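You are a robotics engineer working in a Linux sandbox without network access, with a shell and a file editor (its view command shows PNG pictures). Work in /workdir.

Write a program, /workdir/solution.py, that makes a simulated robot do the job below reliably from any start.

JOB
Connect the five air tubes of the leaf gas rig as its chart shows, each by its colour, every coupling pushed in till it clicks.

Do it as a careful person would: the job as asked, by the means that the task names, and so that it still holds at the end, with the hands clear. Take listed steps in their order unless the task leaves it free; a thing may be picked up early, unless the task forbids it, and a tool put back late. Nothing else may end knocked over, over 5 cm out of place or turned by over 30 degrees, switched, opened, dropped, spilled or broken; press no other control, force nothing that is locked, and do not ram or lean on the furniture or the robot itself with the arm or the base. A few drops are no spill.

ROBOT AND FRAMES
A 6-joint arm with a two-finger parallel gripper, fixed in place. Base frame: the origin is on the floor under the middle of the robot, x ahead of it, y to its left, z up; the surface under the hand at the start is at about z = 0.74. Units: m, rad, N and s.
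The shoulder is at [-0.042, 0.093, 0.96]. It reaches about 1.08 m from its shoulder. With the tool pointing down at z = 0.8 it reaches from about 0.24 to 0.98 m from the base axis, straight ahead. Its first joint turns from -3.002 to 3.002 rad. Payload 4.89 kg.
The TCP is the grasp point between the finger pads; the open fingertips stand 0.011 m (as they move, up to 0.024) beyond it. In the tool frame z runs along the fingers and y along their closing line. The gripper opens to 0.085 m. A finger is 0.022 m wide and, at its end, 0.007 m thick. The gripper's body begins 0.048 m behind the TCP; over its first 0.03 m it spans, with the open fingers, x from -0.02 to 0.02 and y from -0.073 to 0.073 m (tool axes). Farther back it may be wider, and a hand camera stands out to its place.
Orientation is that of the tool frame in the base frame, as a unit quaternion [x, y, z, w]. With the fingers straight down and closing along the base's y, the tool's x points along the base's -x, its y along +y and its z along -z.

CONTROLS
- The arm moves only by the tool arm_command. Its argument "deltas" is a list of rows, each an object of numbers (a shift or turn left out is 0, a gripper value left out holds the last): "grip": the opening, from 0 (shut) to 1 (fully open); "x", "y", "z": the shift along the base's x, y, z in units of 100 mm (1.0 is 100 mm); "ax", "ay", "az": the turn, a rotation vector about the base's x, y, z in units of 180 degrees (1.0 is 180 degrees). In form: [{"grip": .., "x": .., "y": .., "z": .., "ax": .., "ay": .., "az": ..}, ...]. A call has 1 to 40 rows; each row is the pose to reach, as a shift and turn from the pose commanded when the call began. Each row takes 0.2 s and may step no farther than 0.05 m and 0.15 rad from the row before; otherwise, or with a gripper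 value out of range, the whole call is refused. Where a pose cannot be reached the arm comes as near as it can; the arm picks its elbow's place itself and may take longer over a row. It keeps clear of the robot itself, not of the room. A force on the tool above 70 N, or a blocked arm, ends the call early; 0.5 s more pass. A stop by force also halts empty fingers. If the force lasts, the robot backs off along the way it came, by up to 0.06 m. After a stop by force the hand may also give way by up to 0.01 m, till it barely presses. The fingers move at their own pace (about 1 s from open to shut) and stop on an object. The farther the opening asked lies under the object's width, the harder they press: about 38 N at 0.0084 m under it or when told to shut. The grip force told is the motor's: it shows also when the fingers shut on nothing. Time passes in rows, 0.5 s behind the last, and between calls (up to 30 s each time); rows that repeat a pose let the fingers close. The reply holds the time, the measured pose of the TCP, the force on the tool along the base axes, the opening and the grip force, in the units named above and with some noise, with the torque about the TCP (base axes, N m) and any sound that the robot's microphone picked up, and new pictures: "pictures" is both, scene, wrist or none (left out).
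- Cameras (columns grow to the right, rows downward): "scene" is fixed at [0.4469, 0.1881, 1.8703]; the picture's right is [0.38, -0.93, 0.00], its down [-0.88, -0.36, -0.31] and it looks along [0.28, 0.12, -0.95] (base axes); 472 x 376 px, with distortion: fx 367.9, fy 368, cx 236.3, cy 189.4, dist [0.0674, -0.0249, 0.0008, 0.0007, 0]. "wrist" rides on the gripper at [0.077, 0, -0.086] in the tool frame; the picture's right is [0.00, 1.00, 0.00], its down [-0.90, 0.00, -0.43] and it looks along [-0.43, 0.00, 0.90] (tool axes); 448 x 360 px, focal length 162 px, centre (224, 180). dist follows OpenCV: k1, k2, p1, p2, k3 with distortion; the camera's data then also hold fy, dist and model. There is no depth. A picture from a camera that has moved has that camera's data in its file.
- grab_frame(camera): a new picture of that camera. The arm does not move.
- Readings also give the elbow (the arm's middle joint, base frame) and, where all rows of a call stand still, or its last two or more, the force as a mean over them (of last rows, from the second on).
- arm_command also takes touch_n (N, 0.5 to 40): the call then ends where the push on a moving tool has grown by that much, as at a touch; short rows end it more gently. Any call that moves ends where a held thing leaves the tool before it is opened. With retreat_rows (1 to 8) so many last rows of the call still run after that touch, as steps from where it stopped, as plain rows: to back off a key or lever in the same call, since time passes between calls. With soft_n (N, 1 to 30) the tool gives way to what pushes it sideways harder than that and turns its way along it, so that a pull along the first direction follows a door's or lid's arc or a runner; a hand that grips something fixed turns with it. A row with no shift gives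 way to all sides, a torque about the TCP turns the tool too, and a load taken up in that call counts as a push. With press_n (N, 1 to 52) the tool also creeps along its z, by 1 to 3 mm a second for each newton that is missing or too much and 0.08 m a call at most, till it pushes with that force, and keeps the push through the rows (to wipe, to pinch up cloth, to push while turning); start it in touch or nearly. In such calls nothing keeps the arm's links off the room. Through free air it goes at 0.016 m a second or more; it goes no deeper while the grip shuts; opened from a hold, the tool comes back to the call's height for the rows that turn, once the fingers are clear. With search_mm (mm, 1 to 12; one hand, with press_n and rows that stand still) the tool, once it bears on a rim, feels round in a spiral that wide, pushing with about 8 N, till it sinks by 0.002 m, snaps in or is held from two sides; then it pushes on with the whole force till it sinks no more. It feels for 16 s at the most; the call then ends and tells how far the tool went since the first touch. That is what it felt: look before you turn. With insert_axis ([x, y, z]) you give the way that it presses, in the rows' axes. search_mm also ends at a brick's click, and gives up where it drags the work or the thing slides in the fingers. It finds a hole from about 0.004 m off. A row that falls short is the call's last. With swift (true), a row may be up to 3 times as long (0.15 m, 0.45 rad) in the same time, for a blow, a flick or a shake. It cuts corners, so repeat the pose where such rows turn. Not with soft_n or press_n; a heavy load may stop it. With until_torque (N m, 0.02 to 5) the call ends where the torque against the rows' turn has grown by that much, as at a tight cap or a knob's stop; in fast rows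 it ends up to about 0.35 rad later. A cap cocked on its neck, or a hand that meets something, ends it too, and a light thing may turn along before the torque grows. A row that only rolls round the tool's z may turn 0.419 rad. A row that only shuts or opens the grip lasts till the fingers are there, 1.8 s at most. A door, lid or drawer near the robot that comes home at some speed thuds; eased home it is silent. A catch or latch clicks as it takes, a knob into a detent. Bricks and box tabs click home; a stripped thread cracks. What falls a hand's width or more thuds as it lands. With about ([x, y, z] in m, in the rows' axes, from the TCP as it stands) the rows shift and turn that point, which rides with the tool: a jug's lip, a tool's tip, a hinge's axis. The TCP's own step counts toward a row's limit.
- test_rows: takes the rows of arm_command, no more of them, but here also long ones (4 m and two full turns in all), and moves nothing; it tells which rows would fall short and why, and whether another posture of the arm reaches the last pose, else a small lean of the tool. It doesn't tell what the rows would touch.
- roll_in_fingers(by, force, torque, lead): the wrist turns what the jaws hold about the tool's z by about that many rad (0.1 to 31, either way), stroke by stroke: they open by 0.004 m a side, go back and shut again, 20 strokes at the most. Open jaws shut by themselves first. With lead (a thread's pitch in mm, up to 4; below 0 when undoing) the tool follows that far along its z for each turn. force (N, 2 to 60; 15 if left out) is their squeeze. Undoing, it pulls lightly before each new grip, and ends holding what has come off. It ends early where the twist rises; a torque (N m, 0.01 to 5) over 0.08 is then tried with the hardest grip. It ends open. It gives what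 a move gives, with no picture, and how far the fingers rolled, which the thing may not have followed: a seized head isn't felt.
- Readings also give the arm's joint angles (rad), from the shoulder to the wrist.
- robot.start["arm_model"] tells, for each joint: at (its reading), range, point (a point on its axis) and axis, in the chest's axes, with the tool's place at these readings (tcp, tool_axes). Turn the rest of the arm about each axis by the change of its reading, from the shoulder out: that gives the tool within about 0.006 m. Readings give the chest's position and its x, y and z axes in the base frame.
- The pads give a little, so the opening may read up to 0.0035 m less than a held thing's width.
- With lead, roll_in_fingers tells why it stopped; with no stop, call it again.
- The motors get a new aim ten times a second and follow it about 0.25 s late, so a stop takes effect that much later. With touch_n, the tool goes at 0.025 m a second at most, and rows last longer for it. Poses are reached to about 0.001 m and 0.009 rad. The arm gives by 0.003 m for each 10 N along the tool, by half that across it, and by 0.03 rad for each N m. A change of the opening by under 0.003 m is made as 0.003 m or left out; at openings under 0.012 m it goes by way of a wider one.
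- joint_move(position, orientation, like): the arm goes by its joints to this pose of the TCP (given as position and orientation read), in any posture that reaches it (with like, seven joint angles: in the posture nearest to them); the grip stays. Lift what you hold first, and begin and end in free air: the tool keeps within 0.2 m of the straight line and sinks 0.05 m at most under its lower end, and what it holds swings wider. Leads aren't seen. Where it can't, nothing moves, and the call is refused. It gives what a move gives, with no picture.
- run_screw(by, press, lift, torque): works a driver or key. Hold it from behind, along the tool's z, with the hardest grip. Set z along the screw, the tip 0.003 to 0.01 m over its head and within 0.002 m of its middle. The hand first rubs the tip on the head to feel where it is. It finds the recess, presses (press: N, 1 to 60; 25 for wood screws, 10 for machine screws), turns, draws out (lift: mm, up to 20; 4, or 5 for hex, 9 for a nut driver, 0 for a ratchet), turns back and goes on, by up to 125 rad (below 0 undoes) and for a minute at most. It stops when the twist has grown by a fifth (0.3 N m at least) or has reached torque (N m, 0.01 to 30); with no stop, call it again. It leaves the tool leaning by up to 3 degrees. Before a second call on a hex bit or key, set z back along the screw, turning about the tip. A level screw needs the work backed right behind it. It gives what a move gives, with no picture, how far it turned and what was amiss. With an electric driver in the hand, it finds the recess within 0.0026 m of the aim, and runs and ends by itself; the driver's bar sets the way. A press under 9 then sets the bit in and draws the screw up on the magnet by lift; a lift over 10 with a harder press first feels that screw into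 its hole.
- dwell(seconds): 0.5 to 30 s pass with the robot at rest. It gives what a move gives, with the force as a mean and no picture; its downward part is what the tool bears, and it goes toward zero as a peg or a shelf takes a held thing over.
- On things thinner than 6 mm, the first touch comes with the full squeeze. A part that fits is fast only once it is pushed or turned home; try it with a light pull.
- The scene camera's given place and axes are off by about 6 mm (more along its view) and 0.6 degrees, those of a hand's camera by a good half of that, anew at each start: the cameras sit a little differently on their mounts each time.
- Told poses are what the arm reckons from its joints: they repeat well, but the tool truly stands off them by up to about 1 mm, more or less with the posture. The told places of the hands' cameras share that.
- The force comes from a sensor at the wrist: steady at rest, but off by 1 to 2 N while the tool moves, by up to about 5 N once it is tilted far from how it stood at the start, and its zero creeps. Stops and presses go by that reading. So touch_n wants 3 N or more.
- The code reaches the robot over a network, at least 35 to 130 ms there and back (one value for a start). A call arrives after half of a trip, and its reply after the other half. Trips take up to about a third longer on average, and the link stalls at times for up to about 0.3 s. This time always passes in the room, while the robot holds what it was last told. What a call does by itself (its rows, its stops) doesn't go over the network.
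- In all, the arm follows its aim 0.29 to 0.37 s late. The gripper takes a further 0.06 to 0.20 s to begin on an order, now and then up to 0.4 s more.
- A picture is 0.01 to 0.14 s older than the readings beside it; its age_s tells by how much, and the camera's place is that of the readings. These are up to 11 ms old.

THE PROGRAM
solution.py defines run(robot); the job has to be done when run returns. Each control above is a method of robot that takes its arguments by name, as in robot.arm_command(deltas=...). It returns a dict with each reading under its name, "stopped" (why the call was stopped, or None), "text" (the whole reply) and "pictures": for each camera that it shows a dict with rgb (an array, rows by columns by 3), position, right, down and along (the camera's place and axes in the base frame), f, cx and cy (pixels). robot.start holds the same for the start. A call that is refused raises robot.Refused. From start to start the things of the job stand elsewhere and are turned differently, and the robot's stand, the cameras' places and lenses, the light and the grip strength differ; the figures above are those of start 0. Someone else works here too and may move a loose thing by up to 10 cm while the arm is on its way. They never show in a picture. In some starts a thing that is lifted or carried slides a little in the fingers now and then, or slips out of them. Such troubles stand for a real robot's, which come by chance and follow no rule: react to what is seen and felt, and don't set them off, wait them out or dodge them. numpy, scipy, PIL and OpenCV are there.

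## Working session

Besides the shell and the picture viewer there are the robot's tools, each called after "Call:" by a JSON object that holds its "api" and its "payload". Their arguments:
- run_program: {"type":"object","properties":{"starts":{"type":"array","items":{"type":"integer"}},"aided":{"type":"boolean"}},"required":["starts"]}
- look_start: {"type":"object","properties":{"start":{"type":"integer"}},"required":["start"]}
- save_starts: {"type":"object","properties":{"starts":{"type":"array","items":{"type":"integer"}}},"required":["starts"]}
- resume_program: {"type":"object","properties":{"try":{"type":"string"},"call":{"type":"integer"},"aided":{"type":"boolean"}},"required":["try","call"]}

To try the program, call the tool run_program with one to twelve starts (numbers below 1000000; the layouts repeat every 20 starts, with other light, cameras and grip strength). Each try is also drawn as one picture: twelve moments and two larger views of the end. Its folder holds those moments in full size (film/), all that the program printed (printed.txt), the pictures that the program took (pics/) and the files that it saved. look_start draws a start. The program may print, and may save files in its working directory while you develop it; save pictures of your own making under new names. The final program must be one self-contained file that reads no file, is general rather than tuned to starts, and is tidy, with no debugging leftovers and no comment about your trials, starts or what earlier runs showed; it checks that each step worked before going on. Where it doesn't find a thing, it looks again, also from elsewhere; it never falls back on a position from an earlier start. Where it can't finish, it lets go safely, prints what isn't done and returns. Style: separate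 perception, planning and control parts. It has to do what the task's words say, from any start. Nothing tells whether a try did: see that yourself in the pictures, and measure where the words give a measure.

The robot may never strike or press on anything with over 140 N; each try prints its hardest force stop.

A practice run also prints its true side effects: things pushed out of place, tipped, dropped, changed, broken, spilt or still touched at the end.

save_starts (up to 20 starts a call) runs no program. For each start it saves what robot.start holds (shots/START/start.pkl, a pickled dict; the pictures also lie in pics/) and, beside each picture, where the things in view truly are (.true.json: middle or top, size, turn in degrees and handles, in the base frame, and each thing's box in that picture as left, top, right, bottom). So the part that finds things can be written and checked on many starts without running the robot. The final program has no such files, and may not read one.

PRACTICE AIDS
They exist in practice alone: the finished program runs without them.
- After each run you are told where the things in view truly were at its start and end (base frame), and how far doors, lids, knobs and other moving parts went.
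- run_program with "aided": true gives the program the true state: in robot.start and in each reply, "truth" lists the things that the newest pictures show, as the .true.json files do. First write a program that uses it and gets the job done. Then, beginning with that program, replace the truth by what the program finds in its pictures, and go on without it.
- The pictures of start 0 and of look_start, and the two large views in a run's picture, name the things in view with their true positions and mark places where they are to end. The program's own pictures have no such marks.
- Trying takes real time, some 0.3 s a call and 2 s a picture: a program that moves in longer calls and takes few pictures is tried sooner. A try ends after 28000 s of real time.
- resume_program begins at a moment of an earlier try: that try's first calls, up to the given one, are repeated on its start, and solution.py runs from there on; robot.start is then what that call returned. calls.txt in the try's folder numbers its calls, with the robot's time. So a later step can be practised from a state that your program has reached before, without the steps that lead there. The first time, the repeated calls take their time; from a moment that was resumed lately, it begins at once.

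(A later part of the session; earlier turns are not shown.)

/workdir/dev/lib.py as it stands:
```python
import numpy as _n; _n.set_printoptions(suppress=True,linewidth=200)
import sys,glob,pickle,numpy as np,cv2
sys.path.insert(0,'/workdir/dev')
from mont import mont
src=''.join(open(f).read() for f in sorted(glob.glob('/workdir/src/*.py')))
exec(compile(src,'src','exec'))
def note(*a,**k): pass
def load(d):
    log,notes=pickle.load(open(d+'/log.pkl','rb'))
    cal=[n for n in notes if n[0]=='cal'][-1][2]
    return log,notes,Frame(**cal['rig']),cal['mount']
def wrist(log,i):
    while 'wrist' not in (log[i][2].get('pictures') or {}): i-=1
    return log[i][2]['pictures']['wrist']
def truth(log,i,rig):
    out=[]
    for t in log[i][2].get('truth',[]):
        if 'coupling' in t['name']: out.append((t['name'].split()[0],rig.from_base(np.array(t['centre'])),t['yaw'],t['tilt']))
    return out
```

```bash
cd /workdir && python3 dev/story.py 008_start9; python3 dev/story.py 008_start13
```

```text
 |10 survey {'red': 2, 'yellow': 2, 'green': 2, 'blue': 2, 'purple': 2}
[10] == purple |14 measure n3 [-0.129 -0.064  0.007] h123 p1 err[ 1.6 -1.7  1.4] dh1 tp0 |14 grasp tilt16 o0.03 cost0.0 port9 aside0.03 c0.0 |19 take short0.0 w12.9 True |20 held w12.9 err[ 1.3 -1.6  0.5] dh0 tp0 |22 held w12.9 err[-1.5 -0.4  1.2] dh0 tp0 |24 push p9 d-1.9 f[-28.   1.   4.] snap
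[26] == purple |30 measure n3 [-0.072 -0.096  0.007] h29 p3 err[ 0.5 -1.   0.6] dh-1 tp0 |30 grasp tilt16 o0.03 cost0.0 port7 asideNone c0.0 |34 take short0.0 w12.9 True |35 held w12.9 err[ 0.3 -0.8  0.3] dh-1 tp0 |36 held w12.9 err[ 0.5 -0.7  0.7] dh-1 tp0 |38 push p7 d-0.4 f[-24.  -1.   4.] snap
[40] == blue |44 measure n3 [-0.058  0.367  0.007] h29 p2 err[ 0.9 -0.6  1.5] dh-0 tp0 |44 grasp tilt16 o0.022 cost1.1 port8 aside0.09 c0.2 |48 take short0.0 w12.9 True |49 held w12.9 err[1.1 0.3 1.9] dh0 tp0 |51 held w12.9 err[1.1 0.  1.2] dh0 tp0 |53 push p8 d0.3 f[-21.   2.   6.] snap
[55] == blue |59 measure n3 [-0.106 -0.003  0.007] h54 p6 err[ 1.  -0.8  0.5] dh0 tp0 |59 grasp tilt16 o0.03 cost0.0 port6 asideNone c0.0 |63 take short0.0 w12.9 True |64 held w12.9 err[ 0.7 -0.1 -0.5] dh-1 tp0 |65 held w12.9 err[-0.2 -0.1  0.2] dh-1 tp-1 |67 push p6 d-0.3 f[-24.   1.   4.] snap
[69] == green |73 measure n3 [-0.017 -0.452  0.008] h10 p-1 err[ 1.  -0.7  1.9] dh0 tp0 |73 grasp tilt16 o0.03 cost0.0 port5 aside0.03 c0.0 |77 take short0.0 w12.9 True |78 held w12.9 err[ 0.9 -0.7  0.7] dh-0 tp0 |80 held w12.9 err[ 0.5 -0.4  2.4] dh0 tp-2 |82 push p5 d-3.9 f[-2.  1.  0.] None |84 search p5 d0.6 f[-11.   0.   1.] snap
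[86] == green |90 measure n3 [-0.033  0.013  0.007] h-16 p1 err[1.2 0.1 0.2] dh-0 tp0 |90 grasp tilt16 o0.03 cost0.0 port2 asideNone c0.0 |94 take short0.0 w12.9 True |95 held w12.9 err[ 0.5 -0.1 -0.3] dh-0 tp0 |96 held w12.9 err[1.4 0.  0.4] dh0 tp0 |98 push p2 d0.3 f[-22.   2.   4.] snap
[100] == yellow |104 measure n3 [0.078 0.316 0.008] h-17 p6 err[ 0.4 -0.   2.1] dh1 tp0 |104 grasp tilt16 o0.03 cost0.0 port4 aside0.12 c0.4 |108 take short0.0 w12.9 True |109 held w12.9 err[0.3 0.5 0.4] dh0 tp0 |111 held w12.9 err[ 1.2 -0.1 -0.3] dh0 tp0 |113 push p4 d0.3 f[-23.   3.   4.] snap
[115] == yellow |119 measure n3 [-0.129  0.134  0.007] h52 p3 err[ 0.4 -0.3 -0. ] dh-1 tp0 |119 grasp tilt16 o0.03 cost0.0 port1 asideNone c0.0 |123 take short0.0 w12.9 True |124 held w12.9 err[ 0.7 -0.1  1. ] dh0 tp0 |125 held w12.9 err[ 0.4 -0.4  0.4] dh-0 tp1 |127 push p1 d-0.3 f[-22.   1.   5.] snap
[129] == red |133 measure n3 [ 0.07  -0.349  0.008] h14 p3 err[ 0.3 -0.4  2.3] dh-1 tp0 |133 grasp tilt16 o0.03 cost0.0 port3 aside0.12 c0.4 |137 take short0.0 w12.9 True |138 held w12.9 err[0.4 0.1 0.5] dh0 tp0 |140 held w12.9 err[ 0.8 -0.6 -0.5] dh-0 tp-1 |142 push p3 d-0.1 f[-22.   3.   5.] snap
[144] == red |148 measure n3 [-0.105  0.226  0.007] h58 p7 err[ 0.7 -0.3  0.1] dh-0 tp0 |148 grasp tilt16 o0.03 cost0.0 port0 asideNone c0.0 |152 take short0.0 w12.9 True |153 held w12.9 err[0.2 0.3 1.2] dh0 tp0 |154 held w12.9 err[-0.  0.  1.] dh-1 tp0 |156 push p0 d-0.0 f[-22.   1.   7.] snap |159 end {'seated': {9: 'purple', 7: 'purple', 8: 'blue', 6: 'blue', 5: 'green', 2: 'green', 4: 'yellow', 1: 'yellow', 3: 'red', 0: 'red'}, 'tries': {'red': 2, 'yellow': 2, 'green': 2, 'blue': 2, 'purple': 2}}
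 |10 survey {'red': 2, 'yellow': 2, 'green': 2, 'blue': 2, 'purple': 3}
[10] == purple |14 measure n3 [-0.108 -0.177  0.008] h118 p-3 err[ 0.2 -1.3  1.5] dh-0 tp0 |14 grasp tilt16 o0.03 cost0.0 port7 aside-0.03 c0.0 |19 take short0.0 w12.8 True |20 held w12.8 err[ 0.3 -1.5  0.2] dh-0 tp0 |22 held w12.8 err[-1.  -0.3  0.1] dh-0 tp0 |24 push p7 d-0.1 f[-22.   2.   5.] snap
[26] == purple |30 measure n3 [-0.06  -0.225  0.008] h-31 p3 err[-0.8  0.4  0.6] dh0 tp0 |30 grasp tilt16 o0.03 cost0.0 port9 asideNone c0.0 |34 take short0.0 w12.8 True |35 held w12.8 err[-0.5  0.8  0.5] dh0 tp0 |36 held w12.8 err[-0.8  0.5  0.4] dh0 tp0 |38 push p9 d0.3 f[-20.   2.   4.] snap
[40] == blue |44 measure n3 [-0.034  0.394  0.008] h-23 p4 err[-0.1  0.6  2.3] dh-0 tp0 |44 grasp tilt16 o0.03 cost0.0 port8 aside0.09 c0.2 |48 take short0.0 w12.8 True |49 held w12.8 err[ 0.1  0.  -0.1] dh-0 tp0 |51 held w12.8 err[-0.7  0.2  1. ] dh0 tp-2 |53 push p8 d-1.3 f[-26.   2.   4.] None |55 search p8 d3.7 f[-10.   1.   2.] snap
[57] == blue |61 measure n3 [-0.087  0.     0.007] h49 p4 err[-0.8  0.3  0.1] dh0 tp0 |61 grasp tilt16 o0.03 cost0.0 port6 asideNone c0.0 |65 take short0.0 w12.8 True |66 held w12.8 err[-0.6 -0.3 -0.5] dh0 tp0 |67 held w12.8 err[ 0.  -0.3  0.1] dh-1 tp0 |69 push p6 d0.7 f[-20.   1.   4.] snap
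[71] == green |75 measure n3 [ 0.001 -0.459  0.008] h10 p9 err[-1.5  0.1  1.9] dh0 tp0 |75 grasp tilt25 o0.03 cost0.0 port5 aside0.03 c0.0 |79 take short0.0 w12.8 True |80 held w12.8 err[-0.7 -0.5  1.5] dh-0 tp0 |82 held w12.8 err[-1.1  0.2  1.1] dh0 tp9 |84 push p5 d-0.6 f[-23.   1.   1.] None |86 search p5 d4.9 f[-10.   1.   1.] None |87 !! stopped: stopped in row 4: the held thing left the tool; the commanded pose is now the measured one
[91] == green |95 measure n3 [-0.026  0.005  0.008] h6 p-5 err[ 0.3 -0.1 -0. ] dh-1 tp5 |95 grasp tilt16 o0.03 cost0.0 port5 aside0.03 c0.0 |99 take short0.0 w12.8 True |100 held w12.8 err[ 0.6 -0.3 -1.8] dh-1 tp5 |102 held w12.8 err[ 0.9  0.  -0.9] dh-1 tp5 |104 push p5 d1.3 f[-17.   1.   3.] snap
[106] == green |110 measure n3 [-0.038  0.068  0.008] h17 p3 err[-0.5  0.7  0.6] dh1 tp0 |110 grasp tilt16 o0.03 cost0.0 port2 asideNone c0.0 |114 take short0.0 w12.8 True |115 held w12.8 err[-0.3  0.2 -0.5] dh1 tp0 |116 held w12.8 err[-0.6 -0.1  0.2] dh-0 tp0 |118 push p2 d0.5 f[-19.  -1.   5.] snap
[120] == yellow |124 measure n3 [-0.033  0.228  0.008] h-14 p4 err[-0.7  1.   1.9] dh0 tp0 |124 grasp tilt16 o0.03 cost0.0 port4 aside0.12 c0.4 |128 take short0.0 w12.8 True |129 held w12.8 err[-0.4  0.2  0.1] dh0 tp0 |131 held w12.8 err[-1.1  0.5 -0.4] dh-0 tp0 |133 push p4 d0.7 f[-21.  -0.   5.] snap
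[135] == yellow |139 measure n3 [-0.099  0.182  0.008] h58 p12 err[-0.9  0.7  0.8] dh1 tp0 |139 grasp tilt28 o0.03 cost0.0 port1 asideNone c0.0 |143 take short0.0 w12.8 True |144 held w12.8 err[-0.1 -0.2  1.7] dh0 tp0 |145 held w12.8 err[-0.2 -0.2  1.4] dh-2 tp9 |147 push p1 d-0.8 f[-23.  -0.   4.] None |149 search p1 d4.2 f[-11.   0.   1.] None
[154] == yellow |158 measure n3 [-0.075  0.146  0.007] h39 p4 err[-0.2  0.5  0.7] dh1 tp0 |158 grasp tilt16 o0.03 cost0.0 port1 asideNone c0.0 |162 take short0.0 w12.8 True |163 held w12.8 err[ 0.2  0.  -0.7] dh-0 tp0 |164 held w12.8 err[-0.5  0.2  0.1] dh-0 tp0 |166 push p1 d0.4 f[-20.  -1.   4.] snap
[168] == red |172 measure n3 [ 0.118 -0.358  0.006] h21 p0 err[-0.8  0.2 -0.6] dh-0 tp0 |172 grasp tilt16 o0.03 cost0.0 port3 aside0.12 c0.4 |176 take short0.0 w12.8 True |177 held w12.8 err[ 0.1 -0.3  0.1] dh-0 tp0 |179 held w12.8 err[-0.4  0.3  1.2] dh0 tp-1 |181 push p3 d-2.5 f[-27.  -2.   3.] None |183 search p3 d-1.9 f[-5. -0.  1.] None
[185] == red |189 measure n3 [-0.095  0.203  0.007] h51 p8 err[-0.9 -0.2  0.1] dh-0 tp0 |189 grasp tilt24 o0.03 cost0.0 port0 aside0.09 c1.0 |193 take short0.0 w12.8 True |194 held w12.8 err[-0.7 -0.1  0.8] dh0 tp0 |196 held w12.8 err[-0.4 -0.1  1.4] dh-1 tp8 |198 push p0 d-1.6 f[-23.   1.   3.] None |200 search p0 d3.9 f[-11.   1.   1.] None
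[205] == red |209 measure n3 [-0.076  0.189  0.009] h0 p-2 err[-1.1  0.6  0.6] dh-1 tp6 |209 grasp tilt14 o0.03 cost0.0 port3 aside0.12 c0.4 |213 take short0.0 w12.8 True |214 held w12.8 err[-0.6  0.   0.8] dh-1 tp6 |216 held w12.8 err[-1.1 -0.   0.8] dh-1 tp4 |218 push p3 d0.5 f[-20.  -1.   6.] snap
[220] == red |224 measure n3 [-0.132  0.17   0.007] h97 p-6 err[-0.6 -0.5 -0.5] dh-10 tp0 |224 grasp tilt16 o0.03 cost0.0 port0 asideNone c0.0 |229 take short0.0 w12.8 True |230 held w12.8 err[ 0.1 -0.4  0.1] dh174 tp0 |231 held w12.8 err[-0.7  0.3 -0.1] dh-153 tp0 |233 push p0 d0.3 f[-18.  -1.   1.] snap |236 end {'seated': {7: 'purple', 9: 'purple', 8: 'blue', 6: 'blue', 5: 'green', 2: 'green', 4: 'yellow', 1: 'yellow', 3: 'red', 0: 'red'}, 'tries': {'red': 4, 'yellow': 3, 'green': 3, 'blue': 2, 'purple': 2}}
```

View /workdir/runs/008_start13/film.png

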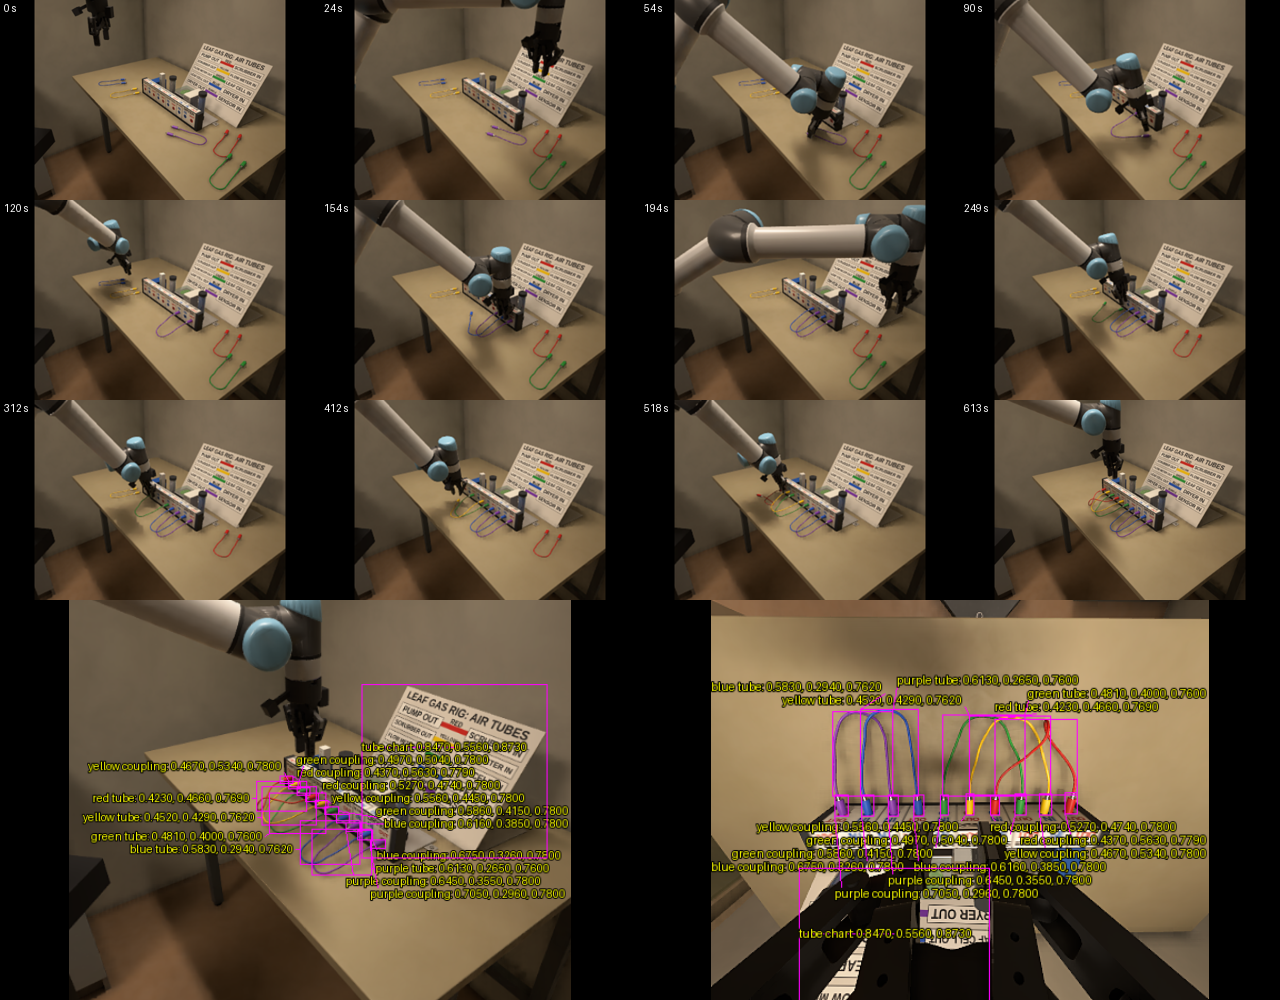

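Call:
{"api": "run_program", "payload": {"starts": [0,1,2,3,4,5,8,10,14,19], "aided": true}}

```text
start 0: the program ran to its end; ended at 490 s after 188 calls; force stops 0; side effects: none; picture: runs/009_start0/film.png
truly, at the start (base frame, m): red tube middle [0.909, 0.122, 0.745]; red coupling middle [0.976, 0.193, 0.747], turned -25.0 degrees; yellow tube middle [0.553, 0.558, 0.743]; yellow coupling middle [0.567, 0.643, 0.746], turned -13.0 degrees; yellow coupling middle [0.619, 0.631, 0.746], turned -14.0 degrees; green tube middle [0.932, 0.115, 0.744]; green coupling middle [1.016, 0.16, 0.746], turned -82.0 degrees; green coupling middle [1.028, 0.1, 0.746], turned -81.0 degrees; blue tube middle [0.398, 0.605, 0.743]; blue coupling middle [0.414, 0.698, 0.746], turned -26.0 degrees; blue coupling middle [0.463, 0.675, 0.746], turned -26.0 degrees; purple tube middle [0.681, 0.241, 0.743]; purple coupling middle [0.641, 0.327, 0.746], turned 9.0 degrees; purple coupling middle [0.694, 0.335, 0.746], turned 9.0 degrees
truly, at the end (base frame, m): red tube middle [0.565, 0.387, 0.763]; red coupling middle [0.579, 0.493, 0.78], turned -45.0 degrees; red coupling middle [0.668, 0.404, 0.78], turned -45.0 degrees; yellow tube middle [0.587, 0.368, 0.763]; yellow coupling middle [0.609, 0.463, 0.78], turned -45.0 degrees; yellow coupling middle [0.698, 0.374, 0.78], turned -45.0 degrees; green tube middle [0.623, 0.329, 0.761]; green coupling middle [0.638, 0.433, 0.78], turned -45.0 degrees; green coupling middle [0.727, 0.344, 0.78], turned -45.0 degrees; blue tube middle [0.725, 0.223, 0.762]; blue coupling middle [0.757, 0.314, 0.78], turned -45.0 degrees; blue coupling middle [0.817, 0.255, 0.78], turned -45.0 degrees; purple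 tube middle [0.754, 0.195, 0.761]; purple coupling middle [0.787, 0.285, 0.78], turned -45.0 degrees; purple coupling middle [0.846, 0.225, 0.78], turned -45.0 degrees; tube chart middle [0.921, 0.555, 0.873], turned -45.0 degrees
truly, parts that move: glass office door turns from 0 (shut) to 100 (open) degrees: 92 at the start, 92 to 92 on the way, 92 at the end
seated 10 tries [3, 3, 2, 2, 2]

start 1: the program ran to its end; ended at 511 s after 189 calls; force stops 0; side effects: none; picture: runs/009_start1/film.png
truly, at the start (base frame, m): red tube middle [0.728, 0.199, 0.743]; red coupling middle [0.746, 0.292, 0.746], turned -27.0 degrees; red coupling middle [0.794, 0.268, 0.746], turned -27.0 degrees; yellow tube middle [0.447, 0.67, 0.743]; green tube middle [0.84, 0.175, 0.743]; green coupling middle [0.922, 0.223, 0.746], turned -76.0 degrees; green coupling middle [0.935, 0.171, 0.746], turned -76.0 degrees; blue tube middle [0.207, 0.623, 0.743]; blue coupling middle [0.264, 0.698, 0.746], turned -53.0 degrees; blue coupling middle [0.297, 0.655, 0.746], turned -53.0 degrees; purple tube middle [0.63, 0.368, 0.743]; purple coupling middle [0.548, 0.416, 0.746], turned 43.0 degrees; purple coupling middle [0.588, 0.453, 0.746], turned 43.0 degrees
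truly, at the end (base frame, m): red tube middle [0.458, 0.495, 0.76]; red coupling middle [0.473, 0.599, 0.78], turned -45.0 degrees; red coupling middle [0.562, 0.51, 0.78], turned -45.0 degrees; yellow tube middle [0.519, 0.483, 0.766]; yellow coupling middle [0.503, 0.569, 0.78], turned -45.0 degrees; yellow coupling middle [0.592, 0.48, 0.78], turned -48.0 degrees; green tube middle [0.516, 0.435, 0.761]; green coupling middle [0.532, 0.539, 0.779], turned -45.0 degrees; green coupling middle [0.621, 0.45, 0.78], turned -45.0 degrees; blue tube middle [0.618, 0.329, 0.762]; blue coupling middle [0.651, 0.421, 0.78], turned -45.0 degrees; blue coupling middle [0.71, 0.361, 0.78], turned -45.0 degrees; purple tube middle [0.648, 0.301, 0.76]; purple coupling middle [0.681, 0.391, 0.78], turned -45.0 degrees; purple coupling middle [0.74, 0.331, 0.78], turned -45.0 degrees; tube chart middle [0.876, 0.619, 0.873], turned -51.0 degrees
truly, parts that move: glass office door turns from 0 (shut) to 100 (open) degrees: 92 at the start, 92 to 92 on the way, 92 at the end
seated 10 tries [2, 3, 2, 3, 2]

start 2: the program ran to its end; ended at 763 s after 296 calls; force stops 0; side effects: none; picture: runs/009_start2/film.png
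truly, at the start (base frame, m): red tube middle [0.834, 0.3, 0.744]; red coupling middle [0.906, 0.362, 0.746], turned -65.0 degrees; red coupling middle [0.927, 0.312, 0.746], turned -65.0 degrees; yellow tube middle [0.378, 0.601, 0.743]; yellow coupling middle [0.445, 0.668, 0.746], turned -62.0 degrees; yellow coupling middle [0.471, 0.62, 0.746], turned -62.0 degrees; green tube middle [0.947, 0.2, 0.743]; green coupling middle [1.003, 0.278, 0.746], turned -52.0 degrees; green coupling middle [1.036, 0.235, 0.746], turned -52.0 degrees; blue tube middle [0.416, 0.791, 0.743]; blue coupling middle [0.437, 0.883, 0.746], turned -29.0 degrees; blue coupling middle [0.485, 0.857, 0.746], turned -29.0 degrees; purple tube middle [0.756, 0.305, 0.744]; purple coupling middle [0.669, 0.341, 0.746], turned 51.0 degrees; purple coupling middle [0.702, 0.384, 0.746], turned 52.0 degrees
truly, at the end (base frame, m): red tube middle [0.493, 0.529, 0.763]; red coupling middle [0.508, 0.634, 0.78], turned -45.0 degrees; red coupling middle [0.597, 0.545, 0.78], turned -45.0 degrees; yellow tube middle [0.523, 0.5, 0.762]; yellow coupling middle [0.538, 0.604, 0.78], turned -45.0 degrees; yellow coupling middle [0.627, 0.515, 0.78], turned -45.0 degrees; green tube middle [0.552, 0.471, 0.761]; green coupling middle [0.568, 0.575, 0.78], turned -45.0 degrees; green coupling middle [0.657, 0.486, 0.78], turned -45.0 degrees; blue tube middle [0.654, 0.364, 0.762]; blue coupling middle [0.686, 0.456, 0.78], turned -45.0 degrees; blue coupling middle [0.746, 0.396, 0.78], turned -45.0 degrees; purple tube middle [0.684, 0.335, 0.761]; purple coupling middle [0.716, 0.426, 0.78], turned -45.0 degrees; purple coupling middle [0.776, 0.367, 0.78], turned -45.0 degrees; tube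 chart middle [0.776, 0.761, 0.873], turned -36.0 degrees
truly, parts that move: glass office door turns from 0 (shut) to 100 (open) degrees: 92 at the start, 92 to 92 on the way, 92 at the end
seated 10 tries [2, 5, 8, 3, 2]

start 3: the program ran to its end; ended at 874 s after 309 calls; force stops 0; side effects: none; picture: runs/009_start3/film.png
truly, at the start (base frame, m): red tube middle [0.975, 0.212, 0.743]; red coupling middle [0.96, 0.306, 0.746], turned -7.0 degrees; red coupling middle [1.013, 0.299, 0.746], turned -7.0 degrees; yellow tube middle [0.397, 0.573, 0.743]; yellow coupling middle [0.402, 0.667, 0.746], turned -20.0 degrees; yellow coupling middle [0.453, 0.649, 0.746], turned -20.0 degrees; green tube middle [1.002, 0.192, 0.745]; green coupling middle [1.056, 0.267, 0.747], turned -57.0 degrees; green coupling middle [1.095, 0.226, 0.746], turned -54.0 degrees; blue tube middle [0.362, 0.668, 0.743]; blue coupling middle [0.366, 0.763, 0.746], turned -18.0 degrees; blue coupling middle [0.417, 0.745, 0.746], turned -18.0 degrees; purple tube middle [0.709, 0.322, 0.743]; purple coupling middle [0.615, 0.333, 0.746], turned 67.0 degrees; purple coupling middle [0.636, 0.382, 0.746], turned 67.0 degrees
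truly, at the end (base frame, m): red tube middle [0.559, 0.504, 0.768]; red coupling middle [0.544, 0.599, 0.78], turned -45.0 degrees; red coupling middle [0.633, 0.51, 0.78], turned 135.0 degrees; yellow tube middle [0.558, 0.464, 0.762]; yellow coupling middle [0.573, 0.569, 0.78], turned -45.0 degrees; yellow coupling middle [0.662, 0.48, 0.78], turned -45.0 degrees; green tube middle [0.588, 0.435, 0.76]; green coupling middle [0.603, 0.539, 0.78], turned -45.0 degrees; green coupling middle [0.692, 0.45, 0.78], turned -45.0 degrees; blue tube middle [0.69, 0.328, 0.763]; blue coupling middle [0.722, 0.421, 0.78], turned -45.0 degrees; blue coupling middle [0.781, 0.361, 0.78], turned -45.0 degrees; purple tube middle [0.72, 0.3, 0.76]; purple coupling middle [0.751, 0.391, 0.78], turned -45.0 degrees; purple coupling middle [0.811, 0.331, 0.78], turned -45.0 degrees; tube chart middle [0.897, 0.661, 0.873], turned -39.0 degrees
truly, parts that move: glass office door turns from 0 (shut) to 100 (open) degrees: 92 at the start, 92 to 92 on the way, 92 at the end
seated 10 tries [2, 3, 6, 6, 2]

start 4: the program ran to its end; ended at 415 s after 168 calls; force stops 0; side effects: none; picture: runs/009_start4/film.png
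truly, at the start (base frame, m): red tube middle [0.804, 0.127, 0.743]; red coupling middle [0.823, 0.22, 0.746], turned -27.0 degrees; red coupling middle [0.87, 0.194, 0.746], turned -30.0 degrees; yellow tube middle [0.539, 0.619, 0.743]; yellow coupling middle [0.556, 0.711, 0.746], turned -24.0 degrees; yellow coupling middle [0.605, 0.689, 0.746], turned -24.0 degrees; green tube middle [0.83, 0.025, 0.743]; green coupling middle [0.889, 0.09, 0.746], turned -60.0 degrees; green coupling middle [0.917, 0.066, 0.746], turned -53.0 degrees; blue tube middle [0.402, 0.792, 0.743]; blue coupling middle [0.487, 0.835, 0.746], turned -79.0 degrees; blue coupling middle [0.497, 0.782, 0.746], turned -79.0 degrees; purple tube middle [0.72, 0.322, 0.743]; purple coupling middle [0.67, 0.403, 0.746], turned 15.0 degrees; purple coupling middle [0.722, 0.417, 0.746], turned 15.0 degrees
truly, at the end (base frame, m): red tube middle [0.565, 0.458, 0.76]; red coupling middle [0.579, 0.563, 0.78], turned -45.0 degrees; red coupling middle [0.668, 0.474, 0.78], turned -45.0 degrees; yellow tube middle [0.609, 0.437, 0.77]; yellow coupling middle [0.609, 0.533, 0.78], turned -44.0 degrees; yellow coupling middle [0.698, 0.445, 0.78], turned -45.0 degrees; green tube middle [0.623, 0.4, 0.761]; green coupling middle [0.638, 0.504, 0.78], turned -45.0 degrees; green coupling middle [0.727, 0.415, 0.78], turned -45.0 degrees; blue tube middle [0.725, 0.293, 0.762]; blue coupling middle [0.757, 0.385, 0.78], turned -45.0 degrees; blue coupling middle [0.817, 0.326, 0.78], turned -45.0 degrees; purple tube middle [0.754, 0.265, 0.761]; purple coupling middle [0.787, 0.355, 0.78], turned -45.0 degrees; purple coupling middle [0.846, 0.296, 0.78], turned -45.0 degrees; tube chart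 middle [0.885, 0.642, 0.873], turned -50.0 degrees
seated 10 tries [2, 3, 2, 2, 2]

start 5: the program ran to its end; ended at 465 s after 177 calls; force stops 0; side effects: none; picture: runs/009_start5/film.png
truly, at the start (base frame, m): red tube middle [0.77, 0.017, 0.745]; red coupling middle [0.796, 0.108, 0.747], turned -32.0 degrees; red coupling middle [0.843, 0.079, 0.747], turned -33.0 degrees; yellow tube middle [0.366, 0.529, 0.743]; yellow coupling middle [0.451, 0.569, 0.746], turned -81.0 degrees; yellow coupling middle [0.46, 0.516, 0.746], turned -81.0 degrees; green tube middle [0.816, 0.068, 0.743]; green coupling middle [0.904, 0.105, 0.746], turned -84.0 degrees; green coupling middle [0.91, 0.052, 0.746], turned -84.0 degrees; blue tube middle [0.358, 0.682, 0.743]; blue coupling middle [0.396, 0.768, 0.746], turned -40.0 degrees; blue coupling middle [0.438, 0.734, 0.746], turned -40.0 degrees; purple tube middle [0.597, 0.147, 0.743]; purple coupling middle [0.521, 0.203, 0.746], turned 37.0 degrees; purple coupling middle [0.564, 0.235, 0.746], turned 37.0 degrees
truly, at the end (base frame, m): red tube middle [0.495, 0.392, 0.769]; red coupling middle [0.508, 0.493, 0.779], turned 167.0 degrees; red coupling middle [0.597, 0.404, 0.78], turned 135.0 degrees; yellow tube middle [0.523, 0.358, 0.763]; yellow coupling middle [0.538, 0.463, 0.78], turned -45.0 degrees; yellow coupling middle [0.627, 0.374, 0.78], turned -45.0 degrees; green tube middle [0.552, 0.329, 0.759]; green coupling middle [0.568, 0.433, 0.78], turned -45.0 degrees; green coupling middle [0.657, 0.344, 0.779], turned -45.0 degrees; blue tube middle [0.674, 0.222, 0.767]; blue coupling middle [0.686, 0.314, 0.78], turned -45.0 degrees; blue coupling middle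 [0.746, 0.255, 0.78], turned -45.0 degrees; purple tube middle [0.693, 0.185, 0.769]; purple coupling middle [0.716, 0.285, 0.78], turned -45.0 degrees; purple coupling middle [0.776, 0.225, 0.78], turned -45.0 degrees; tube chart middle [0.801, 0.606, 0.873], turned -43.0 degrees
truly, parts that move: glass office door turns from 0 (shut) to 100 (open) degrees: 92 at the start, 92 to 92 on the way, 92 at the end
seated 10 tries [2, 2, 2, 3, 2]

start 8: the program ran to its end; ended at 425 s after 168 calls; force stops 0; side effects: none; picture: runs/009_start8/film.png
truly, at the start (base frame, m): red tube middle [0.837, 0.234, 0.743]; red coupling middle [0.922, 0.276, 0.746], turned -80.0 degrees; red coupling middle [0.931, 0.223, 0.746], turned -80.0 degrees; yellow tube middle [0.339, 0.455, 0.743]; yellow coupling middle [0.423, 0.498, 0.746], turned -79.0 degrees; yellow coupling middle [0.433, 0.445, 0.746], turned -79.0 degrees; green tube middle [0.865, 0.096, 0.743]; green coupling middle [0.94, 0.155, 0.746], turned -68.0 degrees; green coupling middle [0.96, 0.105, 0.746], turned -68.0 degrees; blue tube middle [0.316, 0.566, 0.743]; blue coupling middle [0.302, 0.66, 0.746], turned -8.0 degrees; blue coupling middle [0.356, 0.653, 0.746], turned -8.0 degrees; purple tube middle [0.663, 0.312, 0.743]; purple coupling middle [0.578, 0.348, 0.746], turned 56.0 degrees; purple coupling middle [0.608, 0.392, 0.746], turned 56.0 degrees
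truly, at the end (base frame, m): red tube middle [0.459, 0.422, 0.764]; red coupling middle [0.473, 0.528, 0.78], turned -45.0 degrees; red coupling middle [0.562, 0.439, 0.78], turned -45.0 degrees; yellow tube middle [0.487, 0.394, 0.762]; yellow coupling middle [0.503, 0.498, 0.78], turned -45.0 degrees; yellow coupling middle [0.591, 0.408, 0.78], turned -45.0 degrees; green tube middle [0.517, 0.365, 0.76]; green coupling middle [0.532, 0.469, 0.78], turned -45.0 degrees; green coupling middle [0.621, 0.38, 0.78], turned -45.0 degrees; blue tube middle [0.619, 0.258, 0.763]; blue coupling middle [0.651, 0.35, 0.78], turned -45.0 degrees; blue coupling middle [0.71, 0.29, 0.78], turned -45.0 degrees; purple tube middle [0.644, 0.234, 0.761]; purple coupling middle [0.681, 0.32, 0.78], turned -45.0 degrees; purple coupling middle [0.74, 0.261, 0.78], turned -45.0 degrees; tube chart middle [0.813, 0.583, 0.873], turned -44.0 degrees
truly, parts that move: glass office door turns from 0 (shut) to 100 (open) degrees: 92 at the start, 92 to 92 on the way, 92 at the end
seated 10 tries [2, 2, 2, 2, 3]

start 10: the program ran to its end; ended at 508 s after 196 calls; force stops 0; side effects: none; picture: runs/009_start10/film.png
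truly, at the start (base frame, m): red tube middle [0.722, 0.205, 0.748]; red coupling middle [0.745, 0.3, 0.746], turned -39.0 degrees; red coupling middle [0.787, 0.266, 0.746], turned -39.0 degrees; yellow tube middle [0.342, 0.532, 0.743]; yellow coupling middle [0.421, 0.584, 0.746], turned -73.0 degrees; yellow coupling middle [0.437, 0.532, 0.746], turned -73.0 degrees; green tube middle [0.949, 0.167, 0.743]; green coupling middle [0.989, 0.253, 0.746], turned -41.0 degrees; green coupling middle [1.03, 0.217, 0.746], turned -41.0 degrees; blue tube middle [0.23, 0.589, 0.743]; blue coupling middle [0.264, 0.678, 0.746], turned -37.0 degrees; blue coupling middle [0.307, 0.646, 0.746], turned -37.0 degrees; purple tube middle [0.763, 0.182, 0.743]; purple coupling middle [0.672, 0.208, 0.746], turned 58.0 degrees; purple coupling middle [0.701, 0.253, 0.746], turned 58.0 degrees
truly, at the end (base frame, m): red tube middle [0.499, 0.455, 0.762]; red coupling middle [0.508, 0.563, 0.78], turned -45.0 degrees; red coupling middle [0.597, 0.474, 0.78], turned -45.0 degrees; yellow tube middle [0.551, 0.437, 0.769]; yellow coupling middle [0.538, 0.534, 0.78], turned -44.0 degrees; yellow coupling middle [0.627, 0.444, 0.779], turned -46.0 degrees; green tube middle [0.552, 0.4, 0.761]; green coupling middle [0.568, 0.504, 0.78], turned -45.0 degrees; green coupling middle [0.657, 0.415, 0.78], turned -45.0 degrees; blue tube middle [0.658, 0.301, 0.764]; blue coupling middle [0.746, 0.326, 0.78], turned -45.0 degrees; blue coupling middle [0.686, 0.385, 0.78], turned -45.0 degrees; purple tube middle [0.683, 0.266, 0.76]; purple coupling middle [0.716, 0.355, 0.78], turned -45.0 degrees; purple coupling middle [0.776, 0.296, 0.78], turned -45.0 degrees; tube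 chart middle [0.881, 0.558, 0.873], turned -43.0 degrees
truly, parts that move: glass office door turns from 0 (shut) to 100 (open) degrees: 92 at the start, 92 to 92 on the way, 92 at the end
seated 10 tries [3, 2, 2, 3, 2]

start 14: the program ran to its end; ended at 753 s after 290 calls; force stops 0; side effects: none; picture: runs/009_start14/film.png
truly, at the start (base frame, m): red tube middle [0.571, 0.246, 0.749]; red coupling middle [0.632, 0.313, 0.746], turned -59.0 degrees; red coupling middle [0.666, 0.269, 0.747], turned -60.0 degrees; yellow tube middle [0.348, 0.723, 0.743]; yellow coupling middle [0.378, 0.813, 0.746], turned -35.0 degrees; yellow coupling middle [0.422, 0.782, 0.746], turned -35.0 degrees; green tube middle [0.688, 0.099, 0.743]; green coupling middle [0.7, 0.194, 0.746], turned -24.0 degrees; green coupling middle [0.749, 0.172, 0.746], turned -24.0 degrees; blue tube middle [0.167, 0.812, 0.743]; blue coupling middle [0.253, 0.851, 0.746], turned -82.0 degrees; blue coupling middle [0.261, 0.798, 0.746], turned -82.0 degrees; purple tube middle [0.617, 0.239, 0.743]; purple coupling middle [0.525, 0.259, 0.746], turned 62.0 degrees; purple coupling middle [0.55, 0.307, 0.746], turned 62.0 degrees
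truly, at the end (base frame, m): red tube middle [0.387, 0.497, 0.762]; red coupling middle [0.402, 0.599, 0.78], turned -45.0 degrees; red coupling middle [0.491, 0.51, 0.78], turned -45.0 degrees; yellow tube middle [0.42, 0.473, 0.771]; yellow coupling middle [0.521, 0.48, 0.78], turned -44.0 degrees; yellow coupling middle [0.432, 0.569, 0.78], turned -45.0 degrees; green tube middle [0.445, 0.436, 0.761]; green coupling middle [0.462, 0.539, 0.78], turned -45.0 degrees; green coupling middle [0.551, 0.45, 0.78], turned -45.0 degrees; blue tube middle [0.548, 0.328, 0.763]; blue coupling middle [0.58, 0.421, 0.78], turned -45.0 degrees; blue coupling middle [0.64, 0.361, 0.78], turned -45.0 degrees; purple tube middle [0.578, 0.299, 0.761]; purple coupling middle [0.61, 0.391, 0.78], turned -45.0 degrees; purple coupling middle [0.669, 0.331, 0.78], turned -45.0 degrees; tube chart middle [0.718, 0.72, 0.873], turned -52.0 degrees
seated 10 tries [7, 4, 4, 2, 2]

start 19: the program ran to its end; ended at 974 s after 396 calls; force stops 0; side effects: none; picture: runs/009_start19/film.png
truly, at the start (base frame, m): red tube middle [0.559, 0.18, 0.743]; red coupling middle [0.605, 0.262, 0.746], turned -46.0 degrees; red coupling middle [0.643, 0.224, 0.746], turned -46.0 degrees; yellow tube middle [0.208, 0.471, 0.743]; yellow coupling middle [0.192, 0.564, 0.746], turned -6.0 degrees; yellow coupling middle [0.245, 0.558, 0.746], turned -6.0 degrees; green tube middle [0.847, 0.136, 0.743]; green coupling middle [0.869, 0.229, 0.746], turned -30.0 degrees; green coupling middle [0.916, 0.202, 0.746], turned -30.0 degrees; blue tube middle [0.317, 0.651, 0.743]; blue coupling middle [0.355, 0.738, 0.746], turned -40.0 degrees; blue coupling middle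 [0.397, 0.704, 0.746], turned -40.0 degrees; purple tube middle [0.565, 0.291, 0.743]; purple coupling middle [0.507, 0.356, 0.746], turned 25.0 degrees; purple coupling middle [0.555, 0.378, 0.746], turned 26.0 degrees
truly, at the end (base frame, m): red tube middle [0.355, 0.457, 0.76]; red coupling middle [0.367, 0.563, 0.78], turned -45.0 degrees; red coupling middle [0.456, 0.474, 0.78], turned -45.0 degrees; yellow tube middle [0.38, 0.431, 0.763]; yellow coupling middle [0.397, 0.534, 0.78], turned -45.0 degrees; yellow coupling middle [0.485, 0.444, 0.781], turned -46.0 degrees; green tube middle [0.38, 0.417, 0.762]; green coupling middle [0.402, 0.498, 0.747], turned -169.0 degrees; green coupling middle [0.426, 0.491, 0.746], turned 137.0 degrees; blue tube middle [0.531, 0.293, 0.768]; blue coupling middle [0.545, 0.385, 0.78], turned -45.0 degrees; blue coupling middle [0.604, 0.326, 0.78], turned -45.0 degrees; purple tube middle [0.562, 0.256, 0.763]; purple coupling middle [0.575, 0.355, 0.78], turned -45.0 degrees; purple coupling middle [0.634, 0.296, 0.78], turned -45.0 degrees; tube chart middle [0.75, 0.569, 0.873], turned -42.0 degrees
seated 9 tries [6, 5, 8, 2, 3]
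```

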